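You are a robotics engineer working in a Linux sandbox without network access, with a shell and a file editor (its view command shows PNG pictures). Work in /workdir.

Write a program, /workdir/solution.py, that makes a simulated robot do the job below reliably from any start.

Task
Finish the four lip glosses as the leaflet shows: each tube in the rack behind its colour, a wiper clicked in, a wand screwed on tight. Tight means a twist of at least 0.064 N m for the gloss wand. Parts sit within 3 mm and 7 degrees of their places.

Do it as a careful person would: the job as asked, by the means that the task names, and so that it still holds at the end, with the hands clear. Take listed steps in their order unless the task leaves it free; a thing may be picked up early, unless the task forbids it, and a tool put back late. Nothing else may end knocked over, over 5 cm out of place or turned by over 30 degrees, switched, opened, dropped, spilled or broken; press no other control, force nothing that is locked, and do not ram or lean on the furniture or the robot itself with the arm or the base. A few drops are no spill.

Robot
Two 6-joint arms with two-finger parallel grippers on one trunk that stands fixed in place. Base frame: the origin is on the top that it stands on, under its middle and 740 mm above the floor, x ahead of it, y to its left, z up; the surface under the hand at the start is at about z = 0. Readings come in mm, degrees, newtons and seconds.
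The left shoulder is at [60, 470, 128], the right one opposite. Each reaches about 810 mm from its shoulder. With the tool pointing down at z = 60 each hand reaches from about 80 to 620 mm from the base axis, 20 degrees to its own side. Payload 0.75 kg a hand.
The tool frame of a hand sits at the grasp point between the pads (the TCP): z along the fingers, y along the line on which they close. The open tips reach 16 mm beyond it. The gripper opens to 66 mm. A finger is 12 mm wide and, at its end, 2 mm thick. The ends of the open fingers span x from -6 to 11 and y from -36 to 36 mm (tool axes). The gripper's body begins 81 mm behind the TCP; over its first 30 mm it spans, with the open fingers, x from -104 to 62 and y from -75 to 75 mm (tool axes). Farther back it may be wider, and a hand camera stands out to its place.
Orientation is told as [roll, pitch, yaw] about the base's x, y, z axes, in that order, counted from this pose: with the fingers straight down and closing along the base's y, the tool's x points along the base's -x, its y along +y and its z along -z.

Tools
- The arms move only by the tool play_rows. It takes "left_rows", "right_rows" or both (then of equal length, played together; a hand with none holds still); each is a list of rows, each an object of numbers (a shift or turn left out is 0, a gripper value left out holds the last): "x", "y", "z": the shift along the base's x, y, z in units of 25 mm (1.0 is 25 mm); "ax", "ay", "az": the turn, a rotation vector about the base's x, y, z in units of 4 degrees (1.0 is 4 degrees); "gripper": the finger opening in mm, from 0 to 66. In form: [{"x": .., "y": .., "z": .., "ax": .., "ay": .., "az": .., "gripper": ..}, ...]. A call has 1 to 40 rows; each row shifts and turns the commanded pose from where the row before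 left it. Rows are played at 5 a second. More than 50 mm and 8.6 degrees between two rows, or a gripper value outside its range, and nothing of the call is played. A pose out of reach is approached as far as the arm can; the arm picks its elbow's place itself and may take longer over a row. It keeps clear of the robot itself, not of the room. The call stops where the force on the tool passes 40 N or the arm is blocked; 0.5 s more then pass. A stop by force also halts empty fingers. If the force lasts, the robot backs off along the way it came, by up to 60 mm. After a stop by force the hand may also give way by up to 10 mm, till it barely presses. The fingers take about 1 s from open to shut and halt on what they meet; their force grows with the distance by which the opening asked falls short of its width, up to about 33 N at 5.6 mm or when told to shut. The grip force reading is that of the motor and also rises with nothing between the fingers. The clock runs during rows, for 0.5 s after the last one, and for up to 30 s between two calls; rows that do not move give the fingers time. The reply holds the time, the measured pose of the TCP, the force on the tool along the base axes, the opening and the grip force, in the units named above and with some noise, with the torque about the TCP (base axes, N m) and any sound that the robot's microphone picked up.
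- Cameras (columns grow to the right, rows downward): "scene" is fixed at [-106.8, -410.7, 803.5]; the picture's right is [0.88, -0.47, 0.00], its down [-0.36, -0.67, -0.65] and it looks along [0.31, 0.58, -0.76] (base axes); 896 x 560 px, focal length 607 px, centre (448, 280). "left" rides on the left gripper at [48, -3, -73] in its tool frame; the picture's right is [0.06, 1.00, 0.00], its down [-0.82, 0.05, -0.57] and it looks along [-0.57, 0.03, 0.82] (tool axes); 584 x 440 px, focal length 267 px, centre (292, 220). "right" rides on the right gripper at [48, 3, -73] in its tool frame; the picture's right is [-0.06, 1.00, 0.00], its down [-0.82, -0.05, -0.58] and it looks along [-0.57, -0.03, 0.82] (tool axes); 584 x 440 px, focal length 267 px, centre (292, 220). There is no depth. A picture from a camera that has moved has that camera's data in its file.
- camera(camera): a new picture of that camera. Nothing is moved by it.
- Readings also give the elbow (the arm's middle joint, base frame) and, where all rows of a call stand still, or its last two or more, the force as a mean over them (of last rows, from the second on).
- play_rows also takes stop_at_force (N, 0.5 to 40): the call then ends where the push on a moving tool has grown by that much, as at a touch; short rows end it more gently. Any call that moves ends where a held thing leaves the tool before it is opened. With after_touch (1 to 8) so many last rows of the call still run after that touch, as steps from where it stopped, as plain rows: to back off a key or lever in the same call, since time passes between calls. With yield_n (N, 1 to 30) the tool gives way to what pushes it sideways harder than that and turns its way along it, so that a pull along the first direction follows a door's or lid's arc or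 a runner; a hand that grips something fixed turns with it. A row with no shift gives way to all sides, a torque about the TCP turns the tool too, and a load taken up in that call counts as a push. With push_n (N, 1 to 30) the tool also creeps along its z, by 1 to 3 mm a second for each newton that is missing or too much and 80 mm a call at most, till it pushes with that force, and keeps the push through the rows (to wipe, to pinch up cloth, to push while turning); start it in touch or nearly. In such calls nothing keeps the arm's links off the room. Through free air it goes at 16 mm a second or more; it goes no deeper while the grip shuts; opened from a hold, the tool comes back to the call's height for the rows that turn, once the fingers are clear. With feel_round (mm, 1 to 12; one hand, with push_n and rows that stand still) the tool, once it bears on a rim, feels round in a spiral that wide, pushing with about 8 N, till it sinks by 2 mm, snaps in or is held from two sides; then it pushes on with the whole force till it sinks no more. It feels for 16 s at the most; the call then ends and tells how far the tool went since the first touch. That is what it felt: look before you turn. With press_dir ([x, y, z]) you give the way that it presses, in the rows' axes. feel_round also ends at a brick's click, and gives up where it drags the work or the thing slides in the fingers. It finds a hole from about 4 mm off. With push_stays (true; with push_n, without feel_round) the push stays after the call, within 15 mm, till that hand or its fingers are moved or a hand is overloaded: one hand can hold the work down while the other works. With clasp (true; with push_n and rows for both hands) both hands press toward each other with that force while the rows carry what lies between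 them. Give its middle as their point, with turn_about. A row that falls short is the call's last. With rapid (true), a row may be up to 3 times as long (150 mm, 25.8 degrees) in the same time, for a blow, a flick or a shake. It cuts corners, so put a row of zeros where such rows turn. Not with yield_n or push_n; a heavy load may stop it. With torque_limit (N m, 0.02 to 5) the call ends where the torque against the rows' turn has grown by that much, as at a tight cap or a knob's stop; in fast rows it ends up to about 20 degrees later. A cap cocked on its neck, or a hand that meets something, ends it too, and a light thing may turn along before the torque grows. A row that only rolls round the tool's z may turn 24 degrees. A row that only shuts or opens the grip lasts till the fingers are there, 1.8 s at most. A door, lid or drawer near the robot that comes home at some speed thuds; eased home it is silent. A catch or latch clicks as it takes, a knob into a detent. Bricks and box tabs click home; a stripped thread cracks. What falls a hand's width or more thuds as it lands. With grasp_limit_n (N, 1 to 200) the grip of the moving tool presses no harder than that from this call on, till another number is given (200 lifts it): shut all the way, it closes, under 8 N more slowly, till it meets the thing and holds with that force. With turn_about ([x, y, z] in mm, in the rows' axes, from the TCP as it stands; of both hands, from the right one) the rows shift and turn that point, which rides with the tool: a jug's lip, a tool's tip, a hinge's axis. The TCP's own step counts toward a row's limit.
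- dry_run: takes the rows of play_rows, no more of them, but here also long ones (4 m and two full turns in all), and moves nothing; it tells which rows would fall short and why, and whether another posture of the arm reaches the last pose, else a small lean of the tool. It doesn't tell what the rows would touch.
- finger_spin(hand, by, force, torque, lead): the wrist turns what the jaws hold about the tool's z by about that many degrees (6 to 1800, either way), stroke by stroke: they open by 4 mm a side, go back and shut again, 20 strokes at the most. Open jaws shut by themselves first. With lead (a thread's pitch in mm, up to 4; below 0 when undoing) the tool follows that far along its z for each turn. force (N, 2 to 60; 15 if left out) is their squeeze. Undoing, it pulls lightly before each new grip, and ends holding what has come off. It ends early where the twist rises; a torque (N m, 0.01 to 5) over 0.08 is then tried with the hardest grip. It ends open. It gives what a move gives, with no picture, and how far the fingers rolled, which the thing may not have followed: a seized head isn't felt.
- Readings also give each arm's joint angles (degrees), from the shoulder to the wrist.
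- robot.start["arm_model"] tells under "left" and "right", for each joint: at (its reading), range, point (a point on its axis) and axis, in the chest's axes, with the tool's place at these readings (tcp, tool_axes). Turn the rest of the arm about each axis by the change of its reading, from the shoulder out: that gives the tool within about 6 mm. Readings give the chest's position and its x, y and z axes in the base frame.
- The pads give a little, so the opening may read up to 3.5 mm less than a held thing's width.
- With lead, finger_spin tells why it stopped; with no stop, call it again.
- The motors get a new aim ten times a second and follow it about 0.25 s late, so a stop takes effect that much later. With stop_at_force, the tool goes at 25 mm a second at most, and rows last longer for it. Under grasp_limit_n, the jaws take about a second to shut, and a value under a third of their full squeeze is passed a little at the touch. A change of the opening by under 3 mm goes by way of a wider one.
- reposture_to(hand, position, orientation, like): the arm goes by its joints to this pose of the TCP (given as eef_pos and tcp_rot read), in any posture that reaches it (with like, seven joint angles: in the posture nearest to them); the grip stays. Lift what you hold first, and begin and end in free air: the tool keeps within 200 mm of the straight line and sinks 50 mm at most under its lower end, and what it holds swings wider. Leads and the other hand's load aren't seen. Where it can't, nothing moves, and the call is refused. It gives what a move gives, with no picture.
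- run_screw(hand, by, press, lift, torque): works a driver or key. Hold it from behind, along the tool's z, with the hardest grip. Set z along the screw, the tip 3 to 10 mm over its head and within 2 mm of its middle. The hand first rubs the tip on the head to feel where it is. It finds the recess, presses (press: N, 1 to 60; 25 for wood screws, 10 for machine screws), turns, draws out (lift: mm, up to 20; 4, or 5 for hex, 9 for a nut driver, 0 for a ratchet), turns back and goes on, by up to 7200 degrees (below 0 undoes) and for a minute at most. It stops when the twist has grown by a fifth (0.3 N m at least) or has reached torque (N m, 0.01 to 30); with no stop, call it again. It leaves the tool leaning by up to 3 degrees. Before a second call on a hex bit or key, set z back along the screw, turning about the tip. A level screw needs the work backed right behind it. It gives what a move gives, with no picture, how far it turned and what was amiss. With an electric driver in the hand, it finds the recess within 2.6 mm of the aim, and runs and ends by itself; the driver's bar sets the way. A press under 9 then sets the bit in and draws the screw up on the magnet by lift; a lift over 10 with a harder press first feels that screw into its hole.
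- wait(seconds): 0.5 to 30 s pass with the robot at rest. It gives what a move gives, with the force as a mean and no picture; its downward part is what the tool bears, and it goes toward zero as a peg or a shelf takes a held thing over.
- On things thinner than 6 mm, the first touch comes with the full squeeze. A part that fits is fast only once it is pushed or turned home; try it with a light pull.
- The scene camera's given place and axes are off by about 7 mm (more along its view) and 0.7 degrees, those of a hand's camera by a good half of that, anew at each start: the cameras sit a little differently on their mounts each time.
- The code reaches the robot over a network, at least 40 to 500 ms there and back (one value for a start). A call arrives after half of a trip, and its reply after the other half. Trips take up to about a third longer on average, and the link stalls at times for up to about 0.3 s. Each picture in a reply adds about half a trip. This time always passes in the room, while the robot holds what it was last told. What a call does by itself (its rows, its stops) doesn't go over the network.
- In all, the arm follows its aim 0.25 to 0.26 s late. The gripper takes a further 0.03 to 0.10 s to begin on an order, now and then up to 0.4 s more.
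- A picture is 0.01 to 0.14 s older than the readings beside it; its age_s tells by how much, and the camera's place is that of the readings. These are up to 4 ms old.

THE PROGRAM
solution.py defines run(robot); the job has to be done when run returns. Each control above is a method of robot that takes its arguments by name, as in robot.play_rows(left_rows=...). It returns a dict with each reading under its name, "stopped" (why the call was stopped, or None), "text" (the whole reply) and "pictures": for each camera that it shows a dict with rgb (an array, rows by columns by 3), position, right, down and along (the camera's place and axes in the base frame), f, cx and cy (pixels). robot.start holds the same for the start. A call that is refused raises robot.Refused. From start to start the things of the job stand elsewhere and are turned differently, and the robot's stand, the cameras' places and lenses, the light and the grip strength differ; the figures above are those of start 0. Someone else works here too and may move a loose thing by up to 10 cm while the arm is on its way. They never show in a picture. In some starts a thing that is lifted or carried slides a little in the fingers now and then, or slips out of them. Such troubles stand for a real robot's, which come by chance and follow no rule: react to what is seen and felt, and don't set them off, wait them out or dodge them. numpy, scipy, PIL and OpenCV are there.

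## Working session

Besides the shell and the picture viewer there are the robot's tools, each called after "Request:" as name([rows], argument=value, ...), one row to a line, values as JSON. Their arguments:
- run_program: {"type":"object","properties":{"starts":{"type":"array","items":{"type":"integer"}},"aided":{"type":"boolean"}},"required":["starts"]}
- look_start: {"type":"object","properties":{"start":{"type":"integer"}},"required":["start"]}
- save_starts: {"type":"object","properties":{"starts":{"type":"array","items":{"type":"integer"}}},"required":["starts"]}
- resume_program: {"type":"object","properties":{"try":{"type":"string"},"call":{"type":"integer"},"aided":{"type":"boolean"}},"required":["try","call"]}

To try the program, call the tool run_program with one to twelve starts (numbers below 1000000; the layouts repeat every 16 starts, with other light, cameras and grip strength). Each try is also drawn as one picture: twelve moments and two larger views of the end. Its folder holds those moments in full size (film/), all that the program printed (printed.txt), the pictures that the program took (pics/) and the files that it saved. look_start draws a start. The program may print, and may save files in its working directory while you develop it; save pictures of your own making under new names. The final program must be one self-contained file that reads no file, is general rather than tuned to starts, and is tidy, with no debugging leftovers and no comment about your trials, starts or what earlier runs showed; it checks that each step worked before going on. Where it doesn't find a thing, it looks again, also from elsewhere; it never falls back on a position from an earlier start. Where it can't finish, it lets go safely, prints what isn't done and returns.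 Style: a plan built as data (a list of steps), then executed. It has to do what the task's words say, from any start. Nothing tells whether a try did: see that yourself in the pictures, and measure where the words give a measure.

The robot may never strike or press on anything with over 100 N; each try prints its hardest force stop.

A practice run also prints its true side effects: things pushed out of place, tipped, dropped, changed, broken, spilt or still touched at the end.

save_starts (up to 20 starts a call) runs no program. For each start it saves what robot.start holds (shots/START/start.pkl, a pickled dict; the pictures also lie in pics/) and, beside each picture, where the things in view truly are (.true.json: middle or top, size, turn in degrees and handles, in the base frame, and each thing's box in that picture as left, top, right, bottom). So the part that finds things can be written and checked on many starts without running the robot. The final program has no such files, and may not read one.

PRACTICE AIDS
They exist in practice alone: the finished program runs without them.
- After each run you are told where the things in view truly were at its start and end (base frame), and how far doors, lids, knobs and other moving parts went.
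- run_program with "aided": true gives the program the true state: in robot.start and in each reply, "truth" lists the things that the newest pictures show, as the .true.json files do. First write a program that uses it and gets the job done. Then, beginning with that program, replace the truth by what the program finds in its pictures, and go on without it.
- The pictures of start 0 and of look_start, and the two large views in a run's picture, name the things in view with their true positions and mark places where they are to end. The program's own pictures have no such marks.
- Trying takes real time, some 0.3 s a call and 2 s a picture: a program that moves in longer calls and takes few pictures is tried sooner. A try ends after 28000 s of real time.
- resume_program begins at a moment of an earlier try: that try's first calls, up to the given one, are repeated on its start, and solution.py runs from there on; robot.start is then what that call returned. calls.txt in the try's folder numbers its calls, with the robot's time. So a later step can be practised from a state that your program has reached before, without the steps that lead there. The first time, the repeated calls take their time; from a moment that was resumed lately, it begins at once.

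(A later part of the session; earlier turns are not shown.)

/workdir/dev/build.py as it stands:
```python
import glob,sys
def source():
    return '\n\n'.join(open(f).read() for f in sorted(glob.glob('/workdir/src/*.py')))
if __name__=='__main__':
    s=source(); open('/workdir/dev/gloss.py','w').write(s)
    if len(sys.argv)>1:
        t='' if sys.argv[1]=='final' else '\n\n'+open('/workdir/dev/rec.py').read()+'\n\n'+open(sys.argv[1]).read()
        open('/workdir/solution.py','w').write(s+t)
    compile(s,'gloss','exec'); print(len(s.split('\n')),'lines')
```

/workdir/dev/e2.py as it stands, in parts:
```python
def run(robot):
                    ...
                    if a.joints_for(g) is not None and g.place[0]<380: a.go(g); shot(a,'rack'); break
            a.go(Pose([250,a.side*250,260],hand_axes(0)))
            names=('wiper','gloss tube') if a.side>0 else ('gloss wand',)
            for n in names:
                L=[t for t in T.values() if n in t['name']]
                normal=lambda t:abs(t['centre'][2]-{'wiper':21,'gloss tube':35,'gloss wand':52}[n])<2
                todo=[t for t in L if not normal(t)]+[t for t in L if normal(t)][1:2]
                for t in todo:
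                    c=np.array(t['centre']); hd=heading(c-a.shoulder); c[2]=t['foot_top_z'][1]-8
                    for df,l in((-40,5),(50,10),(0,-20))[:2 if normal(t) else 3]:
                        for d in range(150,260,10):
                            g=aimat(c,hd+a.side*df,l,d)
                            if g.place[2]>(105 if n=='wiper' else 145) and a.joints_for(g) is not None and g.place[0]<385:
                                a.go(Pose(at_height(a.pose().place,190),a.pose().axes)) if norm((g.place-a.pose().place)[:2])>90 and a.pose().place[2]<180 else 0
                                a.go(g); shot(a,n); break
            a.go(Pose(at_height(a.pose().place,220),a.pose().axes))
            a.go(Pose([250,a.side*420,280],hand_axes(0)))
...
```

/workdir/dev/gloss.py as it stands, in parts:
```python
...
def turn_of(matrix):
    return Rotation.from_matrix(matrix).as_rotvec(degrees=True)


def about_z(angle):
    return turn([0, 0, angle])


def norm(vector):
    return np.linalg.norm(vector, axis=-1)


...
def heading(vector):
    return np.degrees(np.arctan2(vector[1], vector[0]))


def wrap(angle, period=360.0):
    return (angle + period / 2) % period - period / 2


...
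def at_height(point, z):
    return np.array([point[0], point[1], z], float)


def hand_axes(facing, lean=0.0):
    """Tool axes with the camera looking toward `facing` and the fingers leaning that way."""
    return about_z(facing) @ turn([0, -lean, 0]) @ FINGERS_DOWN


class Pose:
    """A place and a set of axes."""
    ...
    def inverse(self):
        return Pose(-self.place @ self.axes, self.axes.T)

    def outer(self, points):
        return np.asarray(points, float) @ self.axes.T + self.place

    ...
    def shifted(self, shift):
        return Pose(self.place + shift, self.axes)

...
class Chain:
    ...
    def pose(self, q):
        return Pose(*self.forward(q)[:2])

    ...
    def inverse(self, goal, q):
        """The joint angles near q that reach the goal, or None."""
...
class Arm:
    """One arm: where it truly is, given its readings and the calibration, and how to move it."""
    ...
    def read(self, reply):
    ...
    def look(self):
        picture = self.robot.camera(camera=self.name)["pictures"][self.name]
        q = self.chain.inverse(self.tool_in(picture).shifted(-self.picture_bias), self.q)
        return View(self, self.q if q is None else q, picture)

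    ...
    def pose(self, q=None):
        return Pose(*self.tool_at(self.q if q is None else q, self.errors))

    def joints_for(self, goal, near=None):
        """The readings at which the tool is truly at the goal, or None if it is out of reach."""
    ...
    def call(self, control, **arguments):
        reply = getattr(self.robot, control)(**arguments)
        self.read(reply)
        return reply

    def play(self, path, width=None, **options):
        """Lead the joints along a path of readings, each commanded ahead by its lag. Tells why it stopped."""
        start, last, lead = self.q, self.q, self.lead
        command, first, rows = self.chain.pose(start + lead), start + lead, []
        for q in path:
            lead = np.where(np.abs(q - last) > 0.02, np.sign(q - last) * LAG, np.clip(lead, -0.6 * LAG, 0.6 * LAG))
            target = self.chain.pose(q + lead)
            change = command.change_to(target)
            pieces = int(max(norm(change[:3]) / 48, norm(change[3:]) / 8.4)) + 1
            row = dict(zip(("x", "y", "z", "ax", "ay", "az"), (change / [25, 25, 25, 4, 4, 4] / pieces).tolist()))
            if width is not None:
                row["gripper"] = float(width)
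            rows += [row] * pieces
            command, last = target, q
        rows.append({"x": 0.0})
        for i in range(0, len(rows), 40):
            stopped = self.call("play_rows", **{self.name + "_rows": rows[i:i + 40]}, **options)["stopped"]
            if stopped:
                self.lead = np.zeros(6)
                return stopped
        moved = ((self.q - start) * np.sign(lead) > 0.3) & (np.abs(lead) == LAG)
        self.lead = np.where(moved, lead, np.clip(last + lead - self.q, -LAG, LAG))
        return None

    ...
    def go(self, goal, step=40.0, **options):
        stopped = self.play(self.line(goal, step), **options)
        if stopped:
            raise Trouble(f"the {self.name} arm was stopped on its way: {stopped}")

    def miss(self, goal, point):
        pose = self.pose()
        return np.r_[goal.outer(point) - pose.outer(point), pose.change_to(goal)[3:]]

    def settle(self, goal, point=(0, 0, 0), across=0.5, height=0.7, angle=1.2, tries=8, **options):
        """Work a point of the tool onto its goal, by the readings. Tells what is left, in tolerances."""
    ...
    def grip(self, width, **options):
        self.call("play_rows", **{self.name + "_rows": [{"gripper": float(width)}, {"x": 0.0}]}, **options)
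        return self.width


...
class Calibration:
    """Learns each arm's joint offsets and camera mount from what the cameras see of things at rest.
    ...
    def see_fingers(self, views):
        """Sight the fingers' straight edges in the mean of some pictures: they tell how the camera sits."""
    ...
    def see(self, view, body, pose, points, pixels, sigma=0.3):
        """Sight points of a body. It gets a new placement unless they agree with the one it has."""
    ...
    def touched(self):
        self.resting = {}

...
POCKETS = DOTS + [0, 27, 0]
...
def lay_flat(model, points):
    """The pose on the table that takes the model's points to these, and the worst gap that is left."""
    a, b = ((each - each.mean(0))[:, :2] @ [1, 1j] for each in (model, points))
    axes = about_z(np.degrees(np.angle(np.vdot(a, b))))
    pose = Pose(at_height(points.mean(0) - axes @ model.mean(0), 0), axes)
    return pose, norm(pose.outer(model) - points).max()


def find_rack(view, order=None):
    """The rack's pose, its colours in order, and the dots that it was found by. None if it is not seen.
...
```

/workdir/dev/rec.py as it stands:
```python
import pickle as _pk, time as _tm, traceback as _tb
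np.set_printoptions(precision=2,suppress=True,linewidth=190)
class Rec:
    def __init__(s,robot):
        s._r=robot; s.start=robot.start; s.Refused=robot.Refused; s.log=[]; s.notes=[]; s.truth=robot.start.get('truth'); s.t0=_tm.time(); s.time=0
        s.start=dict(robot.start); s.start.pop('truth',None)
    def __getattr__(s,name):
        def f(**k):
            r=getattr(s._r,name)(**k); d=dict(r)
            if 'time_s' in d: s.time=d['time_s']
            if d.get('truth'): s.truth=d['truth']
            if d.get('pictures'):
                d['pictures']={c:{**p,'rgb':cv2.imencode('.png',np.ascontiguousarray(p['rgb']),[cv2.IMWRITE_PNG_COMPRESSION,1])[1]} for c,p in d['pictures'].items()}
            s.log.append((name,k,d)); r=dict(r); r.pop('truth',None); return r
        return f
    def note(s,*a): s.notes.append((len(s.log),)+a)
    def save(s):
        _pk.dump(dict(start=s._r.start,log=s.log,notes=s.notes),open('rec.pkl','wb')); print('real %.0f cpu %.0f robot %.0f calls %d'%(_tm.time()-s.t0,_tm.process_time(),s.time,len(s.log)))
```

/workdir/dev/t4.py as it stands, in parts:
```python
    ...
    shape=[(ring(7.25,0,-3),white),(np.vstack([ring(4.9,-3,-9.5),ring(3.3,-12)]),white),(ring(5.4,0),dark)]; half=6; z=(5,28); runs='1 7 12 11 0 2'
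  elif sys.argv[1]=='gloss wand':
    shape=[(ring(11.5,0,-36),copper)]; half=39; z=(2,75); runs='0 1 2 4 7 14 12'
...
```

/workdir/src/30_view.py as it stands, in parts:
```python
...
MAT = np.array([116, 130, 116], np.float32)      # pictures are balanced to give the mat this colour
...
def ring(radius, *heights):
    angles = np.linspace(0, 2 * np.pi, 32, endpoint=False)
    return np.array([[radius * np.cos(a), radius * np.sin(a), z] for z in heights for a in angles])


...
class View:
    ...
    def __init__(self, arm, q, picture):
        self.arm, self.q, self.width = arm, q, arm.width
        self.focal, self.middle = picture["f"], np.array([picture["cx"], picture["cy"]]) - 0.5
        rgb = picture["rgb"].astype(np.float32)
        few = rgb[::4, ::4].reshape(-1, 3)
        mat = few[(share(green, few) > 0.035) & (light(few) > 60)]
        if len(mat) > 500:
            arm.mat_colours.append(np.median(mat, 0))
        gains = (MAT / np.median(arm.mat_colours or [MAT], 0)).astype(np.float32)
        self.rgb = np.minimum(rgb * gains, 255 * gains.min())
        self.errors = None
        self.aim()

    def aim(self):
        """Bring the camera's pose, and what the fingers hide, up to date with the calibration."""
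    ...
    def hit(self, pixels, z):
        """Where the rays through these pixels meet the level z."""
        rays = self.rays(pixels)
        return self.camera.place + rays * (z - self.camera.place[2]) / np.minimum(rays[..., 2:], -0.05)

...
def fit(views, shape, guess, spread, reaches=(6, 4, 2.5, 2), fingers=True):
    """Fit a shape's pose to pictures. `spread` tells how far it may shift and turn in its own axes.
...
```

View /tmp/b.png

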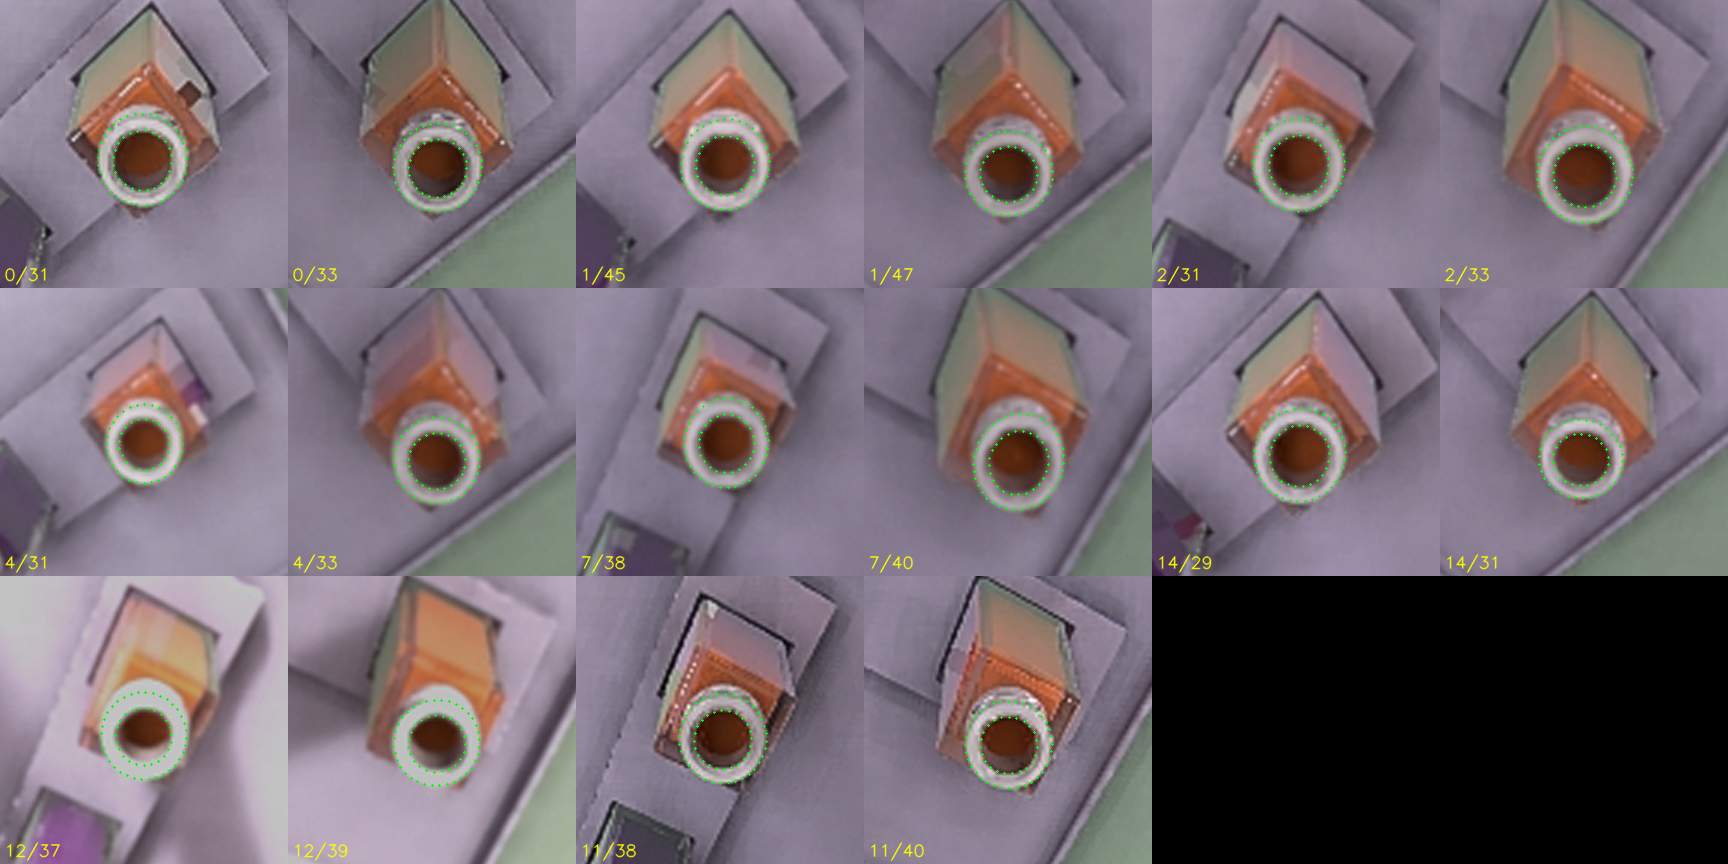

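```bash
cd /workdir; python - <<'E'
s=open('src/30_view.py').read()
s=s.replace('''        gains = (MAT / np.median(arm.mat_colours or [MAT], 0)).astype(np.float32)
        self.rgb = np.minimum(rgb * gains, 255 * gains.min())
''','''        glare = np.clip((rgb.min(-1, keepdims=True) - 215) / 40, 0, 1)
        self.rgb = rgb * (MAT / np.median(arm.mat_colours or [MAT], 0)).astype(np.float32) * (1 - glare) + 255 * glare
''')
open('src/30_view.py','w').write(s)
E
cat > dev/e3.py <<'E'
NECK=[(ring(8.2,0),light),(ring(5.4,0),dark)]
WIP=[(ring(7.35,0,-3),white),(ring(5.4,0),dark)]
CAP=[(ring(11.5,-1.3,-36),copper)]
def aimat(c,f,l,d,off=13):
    ax=hand_axes(f,l); ray=ax@[-np.sin(np.radians(off)),0,np.cos(np.radians(off))]
    return Pose(c-d*ray-ax@[48,0,-73],ax)
def run(robot):
    r=Rec(robot)
    try:
        A={h:Arm(r,h) for h in('left','right')}; L,R=A.values(); C=Calibration([L,R]); S={}; T={}
        def shot(a,tag):
            v=a.look(); r.note('view',a.name,tag,a.errors)
            for t in r.truth:
                if not any(u['name']==t['name'] and norm(np.array(u['centre'])-t['centre'])<8 for u in T.values()): T[len(T)]=t
            return v
        def rack(v):
            v.aim(); f=find_rack(v,S.get('order'))
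            if f:
                pose,S['order'],model,px=f; C.see(v,'rack',pose,model,px); v.aim(); S['rack']=lay_flat(model,v.hit(px,27))[0]
            return f
        def tr(name,near):
            t=min([t for t in r.truth if name in t['name']],key=lambda t:norm(np.array(t['centre'])-near)); return t['centre'],t['yaw'],t['tilt'],t['foot_top_z']
        def say(tag,a): print('%4d %-16s'%(len(r.log),tag),a.pose().outer([0,0,16]),'w %.1f'%a.width,'F',a.force,a.reply['stopped'] or '',a.reply['text'][a.reply['text'].find('ound'):][:60] if 'ound' in a.reply['text'] else '')
        def travel(a,g,z=150,width=None):
            p=a.pose()
            if p.place[2]<z: a.go(Pose(at_height(p.place,z),p.axes))
            a.go(Pose(at_height(g.place,max(z,g.place[2])),g.axes),width=width)
            if g.place[2]<z: a.go(g)
        park=lambda a:Pose([250,a.side*420,280],hand_axes(0))
        for a in A.values(): a.go(Pose(at_height(a.pose().place,270)+[-30,a.side*40,0],hand_axes(0)))
        for a in A.values(): a.go(park(a))
        for a in A.values():
            vs=[]
            for p,l in(((330,300,250),-20),((230,130,250),-15),((330,60,250),-15)):
                a.go(Pose(np.array(p)*[1,a.side,1],hand_axes(0,l))); vs.append(shot(a,'survey'))
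            C.see_fingers(vs)
            for v in vs: rack(v)
            c=at_height(S['rack'].place,27); hd=heading(c-a.shoulder)
            for df,l,d in((0,10,230),(-60,0,250),(60,15,250),(100,0,270),(0,-20,260)):
                for dl in(0,10,20,30):
                    g=aimat(c,hd+a.side*df,l+dl,d)
                    if a.joints_for(g) is not None and g.place[0]<380: a.go(g); rack(shot(a,'rack')); break
            a.go(park(a))
        k=min(range(4),key=lambda k:max(norm(S['rack'].outer(POCKETS[k])-a.shoulder) for a in A.values())); col=S['order'][k]; print(col,S['rack'].outer(POCKETS[k]))
        def seek(v,shape,c,z):
            res=[fit([v],shape,Pose(at_height(c,z)+[dx,dy,0]),[4,4,0,0,0,0],(8,5,3,2)) for dx in(-8,-4,0,4,8) for dy in(-4,0,4)]
            p,s=max(res,key=lambda x:x[1]); print('      seek',p.place,'%.2f'%s); return p.place
        def inhand(a,shape,H,tag):
            v=shot(a,tag); p,s=fit([v],shape,v.tool@H,[2,1,2,0,4,0],(8,5,3,2)); H2=v.tool.inverse()@p
            print('      inhand',H.place,'->',H2.place,turn_of(H.axes.T@H2.axes),'%.2f'%s); return v,H2
        def lower(a,g,pt,steps,**o):
            for dz in steps:
                gg=g.shifted([0,0,dz]); a.play(np.linspace(a.q,a.joints_for(gg,a.q),4)[1:],**o); say('lower %g'%dz,a); print('                      miss',a.miss(gg,pt)[:3])
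        # tube
        t=[t for t in T.values() if t['name'].startswith(col)][0]; a=L
        f=wrap(t['yaw']+90,90); c=at_height(t['centre'],64)
        travel(a,Pose(c+[0,0,55],hand_axes(f)),width=40); c=seek(shot(a,'tube'),NECK,c,64)
        ax=hand_axes(f); g=Pose(c+[0,0,-28]-ax@[3.5,0,16],ax)
        a.settle(g.shifted([0,0,34]),across=1,height=2); a.go(g,step=12); a.settle(g,across=.8,height=1); say('at tube',a); a.grip(0); say('gripped',a); C.touched()
        H=a.pose().inverse()@Pose(c,about_z(f)); H.place[1]=0; v,H=inhand(a,NECK,H,'held0')
        a.go(a.pose().shifted([0,0,20]),step=10); a.go(a.pose().shifted([0,0,70])); v,H=inhand(a,NECK,H,'held1'); print(tr(col,a.pose().place))
        ry=heading(S['rack'].axes[:,0]); hd=heading(S['rack'].outer(POCKETS[k])-a.shoulder); f=hd+wrap(ry-hd,90)
        goal=lambda dz:Pose(S['rack'].outer(POCKETS[k])+[0,0,59+dz],about_z(f))@H.inverse()
        travel(a,goal(50)); v,H=inhand(a,NECK,H,'held2'); print('      rack',bool(rack(v)))
        a.go(goal(20)); v,H=inhand(a,NECK,H,'held3'); print('      rack',bool(rack(v)))
        pt=H.outer([0,0,-59]); print('settle',a.settle(goal(3),pt,.7,1)); say('over pocket',a)
        lower(a,goal(0),pt,(-6,-18,-24,-28)); shot(a,'in'); print(tr(col,a.pose().place)); a.grip(34); say('open',a); C.touched()
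        a.go(a.pose().shifted([0,0,60])); v=shot(a,'placed'); print(tr(col,a.pose().place),tr('rack',a.pose().place)); rack(v)
        top=tr(col,a.pose().place)[3][1]; n=seek(v,NECK,S['rack'].outer(POCKETS[k]),top); print('neck - pocket',n-S['rack'].outer(POCKETS[k]))
        # wiper
        t=[t for t in T.values() if 'wiper' in t['name'] and t['centre'][2]==21][0]; c=at_height(t['centre'],27); f=-5; ax=hand_axes(f)
        travel(a,Pose(c+[0,0,60],ax),width=28); c=seek(shot(a,'wiper'),WIP,c,27)
        g=Pose(c+[0,0,-3.5]-ax@[3.5,0,16],ax); a.settle(g.shifted([0,0,12]),across=1,height=2); a.settle(g,across=.7,height=.6); say('at wiper',a); a.grip(0,grasp_limit_n=12); say('gripped',a)
        H=a.pose().inverse()@Pose(c,about_z(f)); H.place[1]=0; v,H=inhand(a,WIP,H,'held0')
        a.go(a.pose().shifted([0,0,15]),step=8); say('lifted',a); a.go(a.pose().shifted([0,0,70])); v,H=inhand(a,WIP,H,'held1'); print(tr('wiper',a.pose().place))
        f=hd; goal=lambda dz:Pose(n+[0,0,12+dz],about_z(f))@H.inverse()
        travel(a,goal(30)); v,H=inhand(a,WIP,H,'held2'); rack(v); n=seek(v,NECK,n,top)
        pt=H.outer([0,0,-12]); print('settle',a.settle(goal(8),pt,1,1.5,3)); v,H=inhand(a,WIP,H,'held3'); print('settle',a.settle(goal(1),pt,.5,.7,3)); say('over neck',a)
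        lower(a,goal(0),pt,(-2,-5,-8)); v,H=inhand(a,WIP,H,'held4'); print(tr('wiper',a.pose().place)); a.grip(24); say('open',a); C.touched()
        a.go(a.pose().shifted([0,0,25])); v=shot(a,'dropped'); print(tr('wiper',a.pose().place))
        ax=hand_axes(f); a.grip(9); g=Pose(n+[0,0,16]-ax@[3.5,0,16],ax); a.settle(g,(0,0,16),.8,1.5); say('over',a)
        for i in range(5):
            a.call('play_rows',left_rows=[{'z':-.16}]*2+[{'x':0}]*2); say('press',a); print('                     ',a.reply.get('left_mean force'),[k for k in a.reply if 'ound' in k])
        print(a.reply['text']); a.lead=np.zeros(6); shot(a,'pressed'); print(tr('wiper',a.pose().place))
        a.call('play_rows',left_rows=[{'z':1}]*3); say('up',a); a.grip(40); shot(a,'pressed'); print(tr('wiper',a.pose().place),tr('rack',n))
        travel(a,park(a))
        # wand
        a=R; t=[t for t in T.values() if t['name']=='gloss wand' and t['centre'][2]==52][0]; c=at_height(t['centre'],91); f=0; ax=hand_axes(f)
        travel(a,Pose(c+[0,0,55],ax),width=40); c=seek(shot(a,'wand'),CAP,c,91)
        g=Pose(c+[0,0,-24]-ax@[0,0,16],ax); a.settle(g.shifted([0,0,30]),across=1,height=2); a.go(g,step=12); a.settle(g,across=.7,height=1); say('at wand',a); a.grip(0); say('gripped',a)
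        H=a.pose().inverse()@Pose(c,about_z(f)); H.place[1]=0; v,H=inhand(a,CAP,H,'held0')
        a.go(a.pose().shifted([0,0,55]),step=8); say('lifted',a); v,H=inhand(a,CAP,H,'held1'); print(tr('gloss wand',a.pose().place))
        f=heading(n-a.shoulder); top=top+3; n=at_height(n,top); goal=lambda dz:Pose(n+[0,0,78+dz],about_z(f))@H.inverse()
        travel(a,goal(30),180); v,H=inhand(a,CAP,H,'held2'); rack(v); n=seek(v,WIP,n,top)
        pt=H.outer([0,0,-78]); print('settle',a.settle(goal(4),pt,.7,1.5)); say('over',a); shot(a,'over')
        lower(a,goal(0),pt,(-6,-14,-25,-38,-44,-50,-54)); shot(a,'in'); print(tr('gloss wand',n+[0,0,-10]),tr('rack',n))
        for i in range(2):
            a.call('finger_spin',hand='right',by=720,force=15,lead=2.5,torque=.075); say('spin',a); print(a.reply['text'][:500]); shot(a,'spun'); print(tr('gloss wand',n+[0,0,-10]),tr('rack',n),tr(col,n))
        a.lead=np.zeros(6); a.go(a.pose().shifted([0,0,60])); shot(a,'done')
    except Exception: _tb.print_exc()
    finally:
        r.save()
E
cd dev; python build.py e3.py
```

```text
690 lines
```

Request:
run_program(starts=[11,14], aided=true)

```text
start 11: the program ran to its end; ended at 13 s after 8 calls; force stops 0; side effects: none; picture: runs/013_start11/film.png
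truly, at the start (base frame, mm): filling rack middle [273.0, 6.0, 14.0], turned 63.0 degrees; pink gloss tube middle [350.0, 240.0, 35.0], turned -86.0 degrees; orange gloss tube middle [343.0, 348.0, 35.0], turned -86.0 degrees; red gloss tube middle [353.0, 186.0, 35.0], turned -86.0 degrees; purple gloss tube middle [346.0, 294.0, 35.0], turned -86.0 degrees; white wiper middle [226.0, 360.0, 11.0], turned -135.0 degrees; gloss wand middle [275.0, -164.0, 52.0], turned 90.0 degrees; white wiper middle [247.0, 288.0, 21.0], turned 94.0 degrees; gloss wand middle [275.0, -218.0, 52.0], turned 90.0 degrees; white wiper middle [250.0, 234.0, 21.0], turned 94.0 degrees; gloss wand middle [275.0, -272.0, 52.0], turned 90.0 degrees; white wiper middle [253.0, 180.0, 21.0], turned 94.0 degrees; gloss wand middle [223.0, -376.0, 12.0], turned -77.0 degrees; tube tray middle [303.0, 264.0, 11.0], turned -86.0 degrees; wand tray middle [295.0, -245.0, 28.0], turned -90.0 degrees; gloss leaflet middle [562.0, 21.0, 133.0], turned -89.0 degrees
truly, at the end (base frame, mm): filling rack middle [273.0, 6.0, 14.0], turned 63.0 degrees; pink gloss tube middle [350.0, 240.0, 35.0], turned -86.0 degrees; orange gloss tube middle [343.0, 348.0, 35.0], turned -86.0 degrees; red gloss tube middle [353.0, 186.0, 35.0], turned -86.0 degrees; purple gloss tube middle [346.0, 294.0, 35.0], turned -86.0 degrees; white wiper middle [226.0, 360.0, 11.0], turned -135.0 degrees; gloss wand middle [275.0, -164.0, 52.0], turned 90.0 degrees; white wiper middle [247.0, 288.0, 21.0], turned 94.0 degrees; gloss wand middle [275.0, -218.0, 52.0], turned 90.0 degrees; white wiper middle [250.0, 234.0, 21.0], turned 94.0 degrees; gloss wand middle [275.0, -272.0, 52.0], turned 90.0 degrees; white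 wiper middle [253.0, 180.0, 21.0], turned 94.0 degrees; gloss wand middle [223.0, -376.0, 12.0], turned -77.0 degrees; tube tray middle [303.0, 264.0, 11.0], turned -86.0 degrees; wand tray middle [295.0, -245.0, 28.0], turned -90.0 degrees; gloss leaflet middle [562.0, 21.0, 133.0], turned -89.0 degrees
Traceback (most recent call last):
  File "solution.py", line 746, in run
    a.go(Pose(np.array(p)*[1,a.side,1],hand_axes(0,l))); vs.append(shot(a,'survey'))
    ~~~~^^^^^^^^^^^^^^^^^^^^^^^^^^^^^^^^^^^^^^^^^^^^^^^
  File "solution.py", line 288, in go
    stopped = self.play(self.line(goal, step), **options)
                        ~~~~~~~~~^^^^^^^^^^^^
  File "solution.py", line 275, in line
    raise Trouble(f"the {self.name} arm does not reach {goal.place.round()}")
<run_path>.Trouble: the left arm does not reach [330.  60. 250.]
real 15 cpu 1 robot 13 calls 8

start 14: the program ran to its end; ended at 14 s after 8 calls; force stops 0; side effects: none; picture: runs/013_start14/film.png
truly, at the start (base frame, mm): filling rack middle [267.0, -23.0, 14.0], turned 148.0 degrees; pink gloss tube middle [332.0, 293.0, 35.0], turned -99.0 degrees; orange gloss tube middle [349.0, 399.0, 35.0], turned -99.0 degrees; red gloss tube middle [324.0, 239.0, 35.0], turned -99.0 degrees; purple gloss tube middle [340.0, 346.0, 35.0], turned -99.0 degrees; white wiper middle [250.0, 415.0, 21.0], turned 81.0 degrees; gloss wand middle [275.0, -165.0, 52.0], turned 91.0 degrees; white wiper middle [242.0, 361.0, 21.0], turned 81.0 degrees; gloss wand middle [276.0, -219.0, 52.0], turned 91.0 degrees; white wiper middle [233.0, 308.0, 21.0], turned 81.0 degrees; gloss wand middle [277.0, -273.0, 52.0], turned 91.0 degrees; white wiper middle [225.0, 255.0, 21.0],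 turned 81.0 degrees; gloss wand middle [274.0, -369.0, 38.0], turned 40.0 degrees; wand tray middle [297.0, -245.0, 28.0], turned -89.0 degrees; tube tray middle [292.0, 326.0, 11.0], turned -99.0 degrees; gloss leaflet middle [561.0, 9.0, 133.0], turned -87.0 degrees
truly, at the end (base frame, mm): filling rack middle [267.0, -23.0, 14.0], turned 148.0 degrees; pink gloss tube middle [332.0, 293.0, 35.0], turned -99.0 degrees; red gloss tube middle [324.0, 239.0, 35.0], turned -99.0 degrees; purple gloss tube middle [340.0, 346.0, 35.0], turned -99.0 degrees; white wiper middle [250.0, 415.0, 21.0], turned 81.0 degrees; gloss wand middle [275.0, -165.0, 52.0], turned 91.0 degrees; white wiper middle [242.0, 361.0, 21.0], turned 81.0 degrees; gloss wand middle [276.0, -219.0, 52.0], turned 91.0 degrees; white wiper middle [233.0, 308.0, 21.0], turned 81.0 degrees; gloss wand middle [277.0, -273.0, 52.0], turned 91.0 degrees; white wiper middle [225.0, 255.0, 21.0], turned 81.0 degrees; gloss wand middle [274.0, -369.0, 38.0], turned 40.0 degrees; tube tray middle [292.0, 326.0, 11.0], turned -99.0 degrees; wand tray middle [297.0, -245.0, 28.0], turned -89.0 degrees; gloss leaflet middle [561.0, 9.0, 133.0], turned -87.0 degrees
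Traceback (most recent call last):
  File "solution.py", line 746, in run
    a.go(Pose(np.array(p)*[1,a.side,1],hand_axes(0,l))); vs.append(shot(a,'survey'))
    ~~~~^^^^^^^^^^^^^^^^^^^^^^^^^^^^^^^^^^^^^^^^^^^^^^^
  File "solution.py", line 288, in go
    stopped = self.play(self.line(goal, step), **options)
                        ~~~~~~~~~^^^^^^^^^^^^
  File "solution.py", line 275, in line
    raise Trouble(f"the {self.name} arm does not reach {goal.place.round()}")
<run_path>.Trouble: the left arm does not reach [330.  60. 250.]
real 15 cpu 1 robot 14 calls 8
```

```bash
cd /workdir/dev; sed -i 's/(((330,300,250),-20),((230,130,250),-15),((330,60,250),-15))/(((330,300,250),-20),((230,130,250),-15),((280,110,250),-8))/' e3.py; python build.py e3.py
```

```text
690 lines
```

Request:
run_program(starts=[11,14], aided=true)

```text
start 11: the program ran to its end; ended at 308 s after 158 calls; force stops 0; side effects: none; picture: runs/014_start11/film.png
truly, at the start (base frame, mm): filling rack middle [273.0, 6.0, 14.0], turned 63.0 degrees; pink gloss tube middle [350.0, 240.0, 35.0], turned -86.0 degrees; orange gloss tube middle [343.0, 348.0, 35.0], turned -86.0 degrees; red gloss tube middle [353.0, 186.0, 35.0], turned -86.0 degrees; purple gloss tube middle [346.0, 294.0, 35.0], turned -86.0 degrees; white wiper middle [226.0, 360.0, 11.0], turned -135.0 degrees; gloss wand middle [275.0, -164.0, 52.0], turned 90.0 degrees; white wiper middle [247.0, 288.0, 21.0], turned 94.0 degrees; gloss wand middle [275.0, -218.0, 52.0], turned 90.0 degrees; white wiper middle [250.0, 234.0, 21.0], turned 94.0 degrees; gloss wand middle [275.0, -272.0, 52.0], turned 90.0 degrees; white wiper middle [253.0, 180.0, 21.0], turned 94.0 degrees; gloss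 wand middle [223.0, -376.0, 12.0], turned -77.0 degrees; tube tray middle [303.0, 264.0, 11.0], turned -86.0 degrees; wand tray middle [295.0, -245.0, 28.0], turned -90.0 degrees; gloss leaflet middle [562.0, 21.0, 133.0], turned -89.0 degrees
truly, at the end (base frame, mm): filling rack middle [274.0, 6.0, 14.0], turned 63.0 degrees; pink gloss tube middle [350.0, 240.0, 35.0], turned -86.0 degrees; orange gloss tube middle [254.0, -13.0, 35.0], turned -114.0 degrees; red gloss tube middle [353.0, 186.0, 35.0], turned -86.0 degrees; purple gloss tube middle [346.0, 294.0, 35.0], turned -86.0 degrees; white wiper middle [226.0, 360.0, 11.0], turned -135.0 degrees; gloss wand middle [254.0, -13.0, 56.0], turned 37.0 degrees; white wiper middle [254.0, -13.0, 62.0], turned 14.0 degrees; gloss wand middle [275.0, -218.0, 52.0], turned 90.0 degrees; white wiper middle [250.0, 234.0, 21.0], turned 94.0 degrees; gloss wand middle [275.0, -272.0, 52.0], turned 90.0 degrees; white wiper middle [253.0, 180.0, 21.0], turned 94.0 degrees; gloss wand middle [223.0, -376.0, 12.0], turned -77.0 degrees; wand tray middle [295.0, -245.0, 28.0], turned -90.0 degrees; tube tray middle [303.0, 264.0, 11.0], turned -86.0 degrees; gloss leaflet middle [562.0, 21.0, 133.0], turned -89.0 degrees
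5 -0.23  0.37]
 151 lower -44        [254.02 -15.42  76.09] w 21.8 F [1.9 2.  3.8]  
                      miss [-0.12  0.98  0.06]
 152 lower -50        [253.75 -14.75  71.57] w 21.8 F [-2.3 -5.5  4. ]  
                      miss [ 0.27  0.35 -1.42]
 153 lower -54        [254.17 -13.61  71.48] w 21.8 F [ 2.4  5.5 13.1]  
                      miss [-0.32 -1.22 -5.33]
([254.0, -13.0, 57.0], 157.0, 1, [18.0, 96.0]) ([274.0, 5.0, 14.0], 63.0, 0, [0.0, 27.0])
 155 spin             [253.54 -15.78  74.07] w 35.1 F [-1.1 -2.5 -0.4] the twist at the wrist rose to the torque asked for 
time_s: 233.8
left_eef_pos: [249.5, 419.0, 292.6]
left_tcp_rot: [-0.8, -1.4, -0.4]
left_contact_force: [0.7, -1.0, 0.3]
left_mean force: [0.64, -0.2, -0.16]
left_ft_torque: [-0.03, 0.03, 0.03]
left_width: 39.9
left_finger_force: 0.0
left_joint angles: [14.6, -30.2, 0.0, 105.7, 0.4, 103.0, 14.2]
left_elbow: [-36.5, 494.4, 417.5]
right_eef_pos: [251.8, -15.8, 92.0]
right_tcp_rot: [-0.2, 2.7, 6.8]
right_contact_force: [-1.1, -2.5, -0.4]
right_mean force: [-1.96, -3.85, -0.69]
right_ft_torque: [0.09
([254.0, -14.0, 57.0], 122.0, 0, [18.0, 96.0]) ([274.0, 6.0, 14.0], 63.0, 0, [0.0, 27.0]) ([254.0, -14.0, 35.0], -120.0, 0, [5.0, 64.0])
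 157 spin             [253.59 -14.27  52.84] w 65.5 F [-1.  -1.4  1.1]  
time_s: 308.3
left_eef_pos: [249.4, 419.1, 292.9]
left_tcp_rot: [-0.8, -1.5, -0.4]
left_contact_force: [0.4, 0.2, 0.6]
left_mean force: [0.18, -0.32, 0.06]
left_ft_torque: [0.01, -0.01, -0.02]
left_width: 39.9
left_finger_force: 0.0
left_joint angles: [14.6, -30.3, 0.0, 105.7, 0.4, 103.0, 14.2]
left_elbow: [-35.9, 494.5, 416.9]
right_eef_pos: [252.4, -13.8, 70.9]
right_tcp_rot: [-3.4, -3.1, -110.3]
right_contact_force: [-1.0, -1.4, 1.1]
right_mean force: [-0.7, -1.34, 1.06]
right_ft_torque: [-0.
([254.0, -13.0, 56.0], 37.0, 0, [17.0, 95.0]) ([274.0, 6.0, 14.0], 63.0, 0, [0.0, 27.0]) ([254.0, -13.0, 35.0], -114.0, 0, [5.0, 64.0])
Traceback (most recent call last):
  File "solution.py", line 810, in run
    a.lead=np.zeros(6); a.go(a.pose().shifted([0,0,60])); shot(a,'done')
                        ~~~~^^^^^^^^^^^^^^^^^^^^^^^^^^^^
  File "solution.py", line 288, in go
    stopped = self.play(self.line(goal, step), **options)
                        ~~~~~~~~~^^^^^^^^^^^^
  File "solution.py", line 275, in line
    raise Trouble(f"the {self.name} arm does not reach {goal.place.round()}")
<run_path>.Trouble: the right arm does not reach [254. -14. 129.]
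real 370 cpu 12 robot 308 calls 158

start 14: the program ran to its end; ended at 15 s after 10 calls; force stops 0; side effects: none; picture: runs/014_start14/film.png
truly, at the start (base frame, mm): filling rack middle [267.0, -23.0, 14.0], turned 148.0 degrees; pink gloss tube middle [332.0, 293.0, 35.0], turned -99.0 degrees; orange gloss tube middle [349.0, 399.0, 35.0], turned -99.0 degrees; red gloss tube middle [324.0, 239.0, 35.0], turned -99.0 degrees; purple gloss tube middle [340.0, 346.0, 35.0], turned -99.0 degrees; white wiper middle [250.0, 415.0, 21.0], turned 81.0 degrees; gloss wand middle [275.0, -165.0, 52.0], turned 91.0 degrees; white wiper middle [242.0, 361.0, 21.0], turned 81.0 degrees; gloss wand middle [276.0, -219.0, 52.0], turned 91.0 degrees; white wiper middle [233.0, 308.0, 21.0], turned 81.0 degrees; gloss wand middle [277.0, -273.0, 52.0], turned 91.0 degrees; white wiper middle [225.0, 255.0, 21.0], turned 81.0 degrees; gloss wand middle [274.0, -369.0, 38.0], turned 40.0 degrees; wand tray middle [297.0, -245.0, 28.0], turned -89.0 degrees; tube tray middle [292.0, 326.0, 11.0], turned -99.0 degrees; gloss leaflet middle [561.0, 9.0, 133.0], turned -87.0 degrees
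truly, at the end (base frame, mm): filling rack middle [267.0, -23.0, 14.0], turned 148.0 degrees; pink gloss tube middle [332.0, 293.0, 35.0], turned -99.0 degrees; orange gloss tube middle [349.0, 399.0, 35.0], turned -99.0 degrees; red gloss tube middle [324.0, 239.0, 35.0], turned -99.0 degrees; purple gloss tube middle [340.0, 346.0, 35.0], turned -99.0 degrees; white wiper middle [250.0, 415.0, 21.0], turned 81.0 degrees; gloss wand middle [275.0, -165.0, 52.0], turned 91.0 degrees; white wiper middle [242.0, 361.0, 21.0], turned 81.0 degrees; gloss wand middle [276.0, -219.0, 52.0], turned 91.0 degrees; white wiper middle [233.0, 308.0, 21.0], turned 81.0 degrees; gloss wand middle [277.0, -273.0, 52.0], turned 91.0 degrees; white wiper middle [225.0, 255.0, 21.0], turned 81.0 degrees; gloss wand middle [274.0, -369.0, 38.0], turned 40.0 degrees; tube tray middle [292.0, 326.0, 11.0], turned -99.0 degrees; wand tray middle [297.0, -245.0, 28.0], turned -89.0 degrees; gloss leaflet middle [561.0, 9.0, 133.0], turned -87.0 degrees
Traceback (most recent call last):
  File "solution.py", line 749, in run
    c=at_height(S['rack'].place,27); hd=heading(c-a.shoulder)
                ~^^^^^^^^
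KeyError: 'rack'
real 19 cpu 2 robot 15 calls 10
```

```bash
cd /workdir/runs; cat 014_start11/printed.txt | cut -c1-260
```

```text
orange [254.12 -13.9   27.  ]
      seek [342.73 348.24  64.  ] 0.84
  46 at tube          [346.13 348.56  35.35] w 40.1 F [ 2.8  0.9 -2.9]  
  47 gripped          [346.46 348.66  35.96] w 21.2 F [ 2.9 -0.6  0.2]  
      inhand [  3.59   0.   -12.07] -> [  2.87   0.31 -10.5 ] [ 0.  -3.1 -0. ] 0.70
      inhand [  2.87   0.31 -10.5 ] -> [ 1.94  0.38 -9.18] [ 0.   -0.15  0.  ] 0.55
([346.0, 346.0, 124.0], -87.0, 0, [94.0, 153.0])
      inhand [ 1.94  0.38 -9.18] -> [ 2.05  0.29 -9.25] [ 0.   -0.27  0.  ] 0.66
      rack False
      inhand [ 2.05  0.29 -9.25] -> [ 2.08  0.3  -9.35] [ 0.   -0.82 -0.  ] 0.75
      rack False
settle 0.7716516575518221
  64 over pocket      [253.88 -13.73  63.92] w 21.2 F [-3.6  7.9 -1.8]  
  65 lower -6         [253.78 -13.64  58.02] w 21.2 F [ 0.6 -1.1  2.6]  
                      miss [ 0.47 -0.39 -3.45]
  66 lower -18        [255.23 -15.97  57.41] w 21.2 F [ 1.3 -1.3 18. ]  
                      miss [ -1.13   2.41 -14.84]
  67 lower -24        [257.87 -15.14  37.02] w 21.2 F [ 0.7  0.1 15.7]  
                      miss [-3.75  1.25 -0.44]
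  68 lower -28        [257.57 -15.15  36.82] w 21.2 F [-0.2  3.4 16.1]  
                      miss [-3.45  1.26 -4.24]
([255.0, -14.0, 35.0], -117.0, 4, [5.0, 65.0])
  70 open             [258.01 -15.04  37.02] w 33.8 F [-1.2  3.7  0.2]  
([253.0, -13.0, 35.0], -117.0, 0, [5.0, 64.0]) ([273.0, 6.0, 14.0], 63.0, 0, [0.0, 27.0])
      seek [253.63 -12.71  64.  ] 0.82
neck - pocket [-0.49  1.19 37.  ]
      seek [246.67 288.09  27.  ] 0.91
  79 at wiper         [250.53 287.28  23.62] w 27.6 F [-0.1 -1.2  3.1]  
  80 gripped          [250.1  288.49  22.73] w 14.5 F [2.7 0.8 1.3]  
      inhand [ 3.39  0.   11.73] -> [4.21 0.06 9.61] [-0.    1.36 -0.  ] 0.87
  82 lifted           [249.41 288.55  38.92] w 14.9 F [ 1.5 -0.6 -3.6]  
      inhand [4.21 0.06 9.61] -> [4.31 0.02 8.85] [-0.    1.34  0.  ] 0.85
([247.0, 288.0, 104.0], 71.0, 1, [98.0, 111.0])
      inhand [4.31 0.02 8.85] -> [ 3.52  0.1  11.33] [-0.    4.88 -0.  ] 0.75
      seek [253.78 -12.55  64.  ] 0.78
settle 0.4131573082638613
      inhand [ 3.52  0.1  11.33] -> [ 3.37  0.12 11.67] [-0.    0.42 -0.  ] 0.75
settle 3.970278491972711
 101 over neck        [254.91 -18.15  74.52] w 14.9 F [-0.8 -0.2  0.5]  
 102 lower -2         [254.66 -15.37  71.5 ] w 14.9 F [-3.   5.7  0.2]  
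                      miss [ 0.47 -0.9  -1.34]
 103 lower -5         [255.71 -16.11  68.22] w 14.8 F [-1.5  3.5  1.5]  
                      miss [-0.56 -0.13 -1.04]
 104 lower -8         [255.6  -17.22  66.33] w 14.8 F [ 0.3 -0.4  3.3]  
                      miss [-0.45  1.04 -2.13]
      inhand [ 3.37  0.12 11.67] -> [ 3.44  0.16 11.09] [0.   0.77 0.  ] 0.71
([254.0, -15.0, 63.0], 11.0, 6, [57.0, 70.0])
 106 open             [256.98 -16.95  64.86] w 23.9 F [ 0.7 -1.3  3.3]  
([254.0, -14.0, 63.0], 11.0, 0, [57.0, 69.0])
 113 over             [255.32 -16.41  79.19] w 10.1 F [-3.6  6.8  0.4]  
 114 press            [255.97 -18.38  75.9 ] w 10.1 F [ 0.3 -0.9  3.3]  
                      [0.48, -1.89, 2.65] []
 115 press            [256.29 -18.61  69.61] w 10.1 F [-0.3 -2.2  4.9]  
                      [-0.07, -1.89, 4.7] []
 116 press            [256.52 -19.21  68.61] w 10.2 F [ 0.7 -3.2 13.3]  
                      [0.83, -4.08, 13.32] []
 117 press            [256.57 -19.67  68.73] w 10.2 F [-0.7 -0.1 19.2]  
                      [-0.94, -0.35, 18.55] []
 118 press            [256.74 -20.49  69.05] w 10.2 F [-1.8  1.9 26. ]  
                      [-1.68, 1.38, 25.74] []
time_s: 172.9
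left_eef_pos: [255.8, -18.9, 87.0]
left_tcp_rot: [-0.8, -2.8, -68.1]
left_contact_force: [-1.8, 1.9, 26.0]
left_mean force: [-1.68, 1.38, 25.74]
left_ft_torque: [0.54, 0.16, 0.09]
left_width: 10.2
left_finger_force: 0.2
left_joint angles: [67.9, 35.2, 0.0, 64.9, 0.9, 77.2, -0.5]
left_elbow: [144.7, 266.7, 337.5]
right_eef_pos: [245.2, -418.1, 294.7]
right_tcp_rot: [2.1, -1.0, 0.2]
right_contact_force: [0.4, 0.3, -0.1]
right_mean force: [0.37, 0.1, 0.0]
right_ft_torque: [0.04, 0.01, 0.0]
right_width: 65.9
right_finger_force: 0.1
right_joint angles: [13.7, -30.8, 0.0, 105.7, 1.9, 103.7, 13.9]
right_elbow: [-37.8, -497.8, 415.9]
left joints allow a turn about the tool's z of: [170.0, -170.0]
chest position: [-0.0, -0.1, 128.0]
chest axes: [[1.0, 0.0, 0.0002], [0.0, 1.0, 0.0], [-0.0002, 0.0, 1.0]]
([254.0, -16.0, 62.0], 11.0, 1, [56.0, 68.0])
 120 up               [255.74 -16.58 108.68] w 10.1 F [-3.7  5.8 -1.8]  
([254.0, -14.0, 62.0], 11.0, 0, [56.0, 68.0]) ([274.0, 5.0, 14.0], 63.0, 0, [0.0, 27.0])
      seek [ 276.29 -165.6    91.  ] 0.72
 132 at wand          [ 276.24 -166.24   66.17] w 40.1 F [-0.6  0.1  2.6]  
 133 gripped          [ 276.34 -166.14   66.17] w 21.8 F [-0.2 -0.4  4.5]  
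      inhand [ 0.03  0.   -8.83] -> [-0.17  0.1  -8.55] [0.   0.12 0.  ] 0.83
 135 lifted           [ 276.22 -165.9   117.71] w 21.8 F [-0.8  0.5 -6.2]  
      inhand [-0.17  0.1  -8.55] -> [-0.   -0.01 -8.75] [-0.   -0.69 -0.  ] 0.80
([275.0, -164.0, 104.0], 90.0, 0, [65.0, 143.0])
      inhand [-0.   -0.01 -8.75] -> [-0.03  0.14 -8.85] [-0. -0. -0.] 0.78
      seek [253.93 -14.13  67.  ] 0.89
settle 0.5962423799857943
 145 over             [253.84 -15.06 124.5 ] w 21.8 F [-2.  -3.4 -2.8]  
 147 lower -6         [253.96 -11.91 121.26] w 21.8 F [0.5 1.3 3.4]  
                      miss [-0.31 -3.52 -7.12]
 148 lower -14        [253.14 -14.52 106.75] w 21.8 F [0.4 1.4 3.4]  
                      miss [ 0.87 -0.06 -0.6 ]
 149 lower -25        [254.34 -15.57  94.3 ] w 21.8 F [0.3 0.2 2.4]  
                      miss [-0.43  1.44  0.86]
 150 lower -38        [254.55 -14.21  81.79] w 21.8 F [1.7 3.5 2.4]  
                      miss [-0.65 -0.23  0.37]
 151 lower -44        [254.02 -15.42  76.09] w 21.8 F [1.9 2.  3.8]  
                      miss [-0.12  0.98  0.06]
 152 lower -50        [253.75 -14.75  71.57] w 21.8 F [-2.3 -5.5  4. ]  
                      miss [ 0.27  0.35 -1.42]
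 153 lower -54        [254.17 -13.61  71.48] w 21.8 F [ 2.4  5.5 13.1]  
                      miss [-0.32 -1.22 -5.33]
([254.0, -13.0, 57.0], 157.0, 1, [18.0, 96.0]) ([274.0, 5.0, 14.0], 63.0, 0, [0.0, 27.0])
 155 spin             [253.54 -15.78  74.07] w 35.1 F [-1.1 -2.5 -0.4] the twist at the wrist rose to the torque asked for 
time_s: 233.8
left_eef_pos: [249.5, 419.0, 292.6]
left_tcp_rot: [-0.8, -1.4, -0.4]
left_contact_force: [0.7, -1.0, 0.3]
left_mean force: [0.64, -0.2, -0.16]
left_ft_torque: [-0.03, 0.03, 0.03]
left_width: 39.9
left_finger_force: 0.0
left_joint angles: [14.6, -30.2, 0.0, 105.7, 0.4, 103.0, 14.2]
left_elbow: [-36.5, 494.4, 417.5]
right_eef_pos: [251.8, -15.8, 92.0]
right_tcp_rot: [-0.2, 2.7, 6.8]
right_contact_force: [-1.1, -2.5, -0.4]
right_mean force: [-1.96, -3.85, -0.69]
right_ft_torque: [0.09
([254.0, -14.0, 57.0], 122.0, 0, [18.0, 96.0]) ([274.0, 6.0, 14.0], 63.0, 0, [0.0, 27.0]) ([254.0, -14.0, 35.0], -120.0, 0, [5.0, 64.0])
 157 spin             [253.59 -14.27  52.84] w 65.5 F [-1.  -1.4  1.1]  
time_s: 308.3
left_eef_pos: [249.4, 419.1, 292.9]
left_tcp_rot: [-0.8, -1.5, -0.4]
left_contact_force: [0.4, 0.2, 0.6]
left_mean force: [0.18, -0.32, 0.06]
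left_ft_torque: [0.01, -0.01, -0.02]
left_width: 39.9
left_finger_force: 0.0
left_joint angles: [14.6, -30.3, 0.0, 105.7, 0.4, 103.0, 14.2]
left_elbow: [-35.9, 494.5, 416.9]
right_eef_pos: [252.4, -13.8, 70.9]
right_tcp_rot: [-3.4, -3.1, -110.3]
right_contact_force: [-1.0, -1.4, 1.1]
right_mean force: [-0.7, -1.34, 1.06]
right_ft_torque: [-0.
([254.0, -13.0, 56.0], 37.0, 0, [17.0, 95.0]) ([274.0, 6.0, 14.0], 63.0, 0, [0.0, 27.0]) ([254.0, -13.0, 35.0], -114.0, 0, [5.0, 64.0])
Traceback (most recent call last):
  File "solution.py", line 810, in run
    a.lead=np.zeros(6); a.go(a.pose().shifted([0,0,60])); shot(a,'done')
                        ~~~~^^^^^^^^^^^^^^^^^^^^^^^^^^^^
  File "solution.py", line 288, in go
    stopped = self.play(self.line(goal, step), **options)
                        ~~~~~~~~~^^^^^^^^^^^^
  File "solution.py", line 275, in line
    raise Trouble(f"the {self.name} arm does not reach {goal.place.round()}")
<run_path>.Trouble: the right arm does not reach [254. -14. 129.]
real 370 cpu 12 robot 308 calls 158
```

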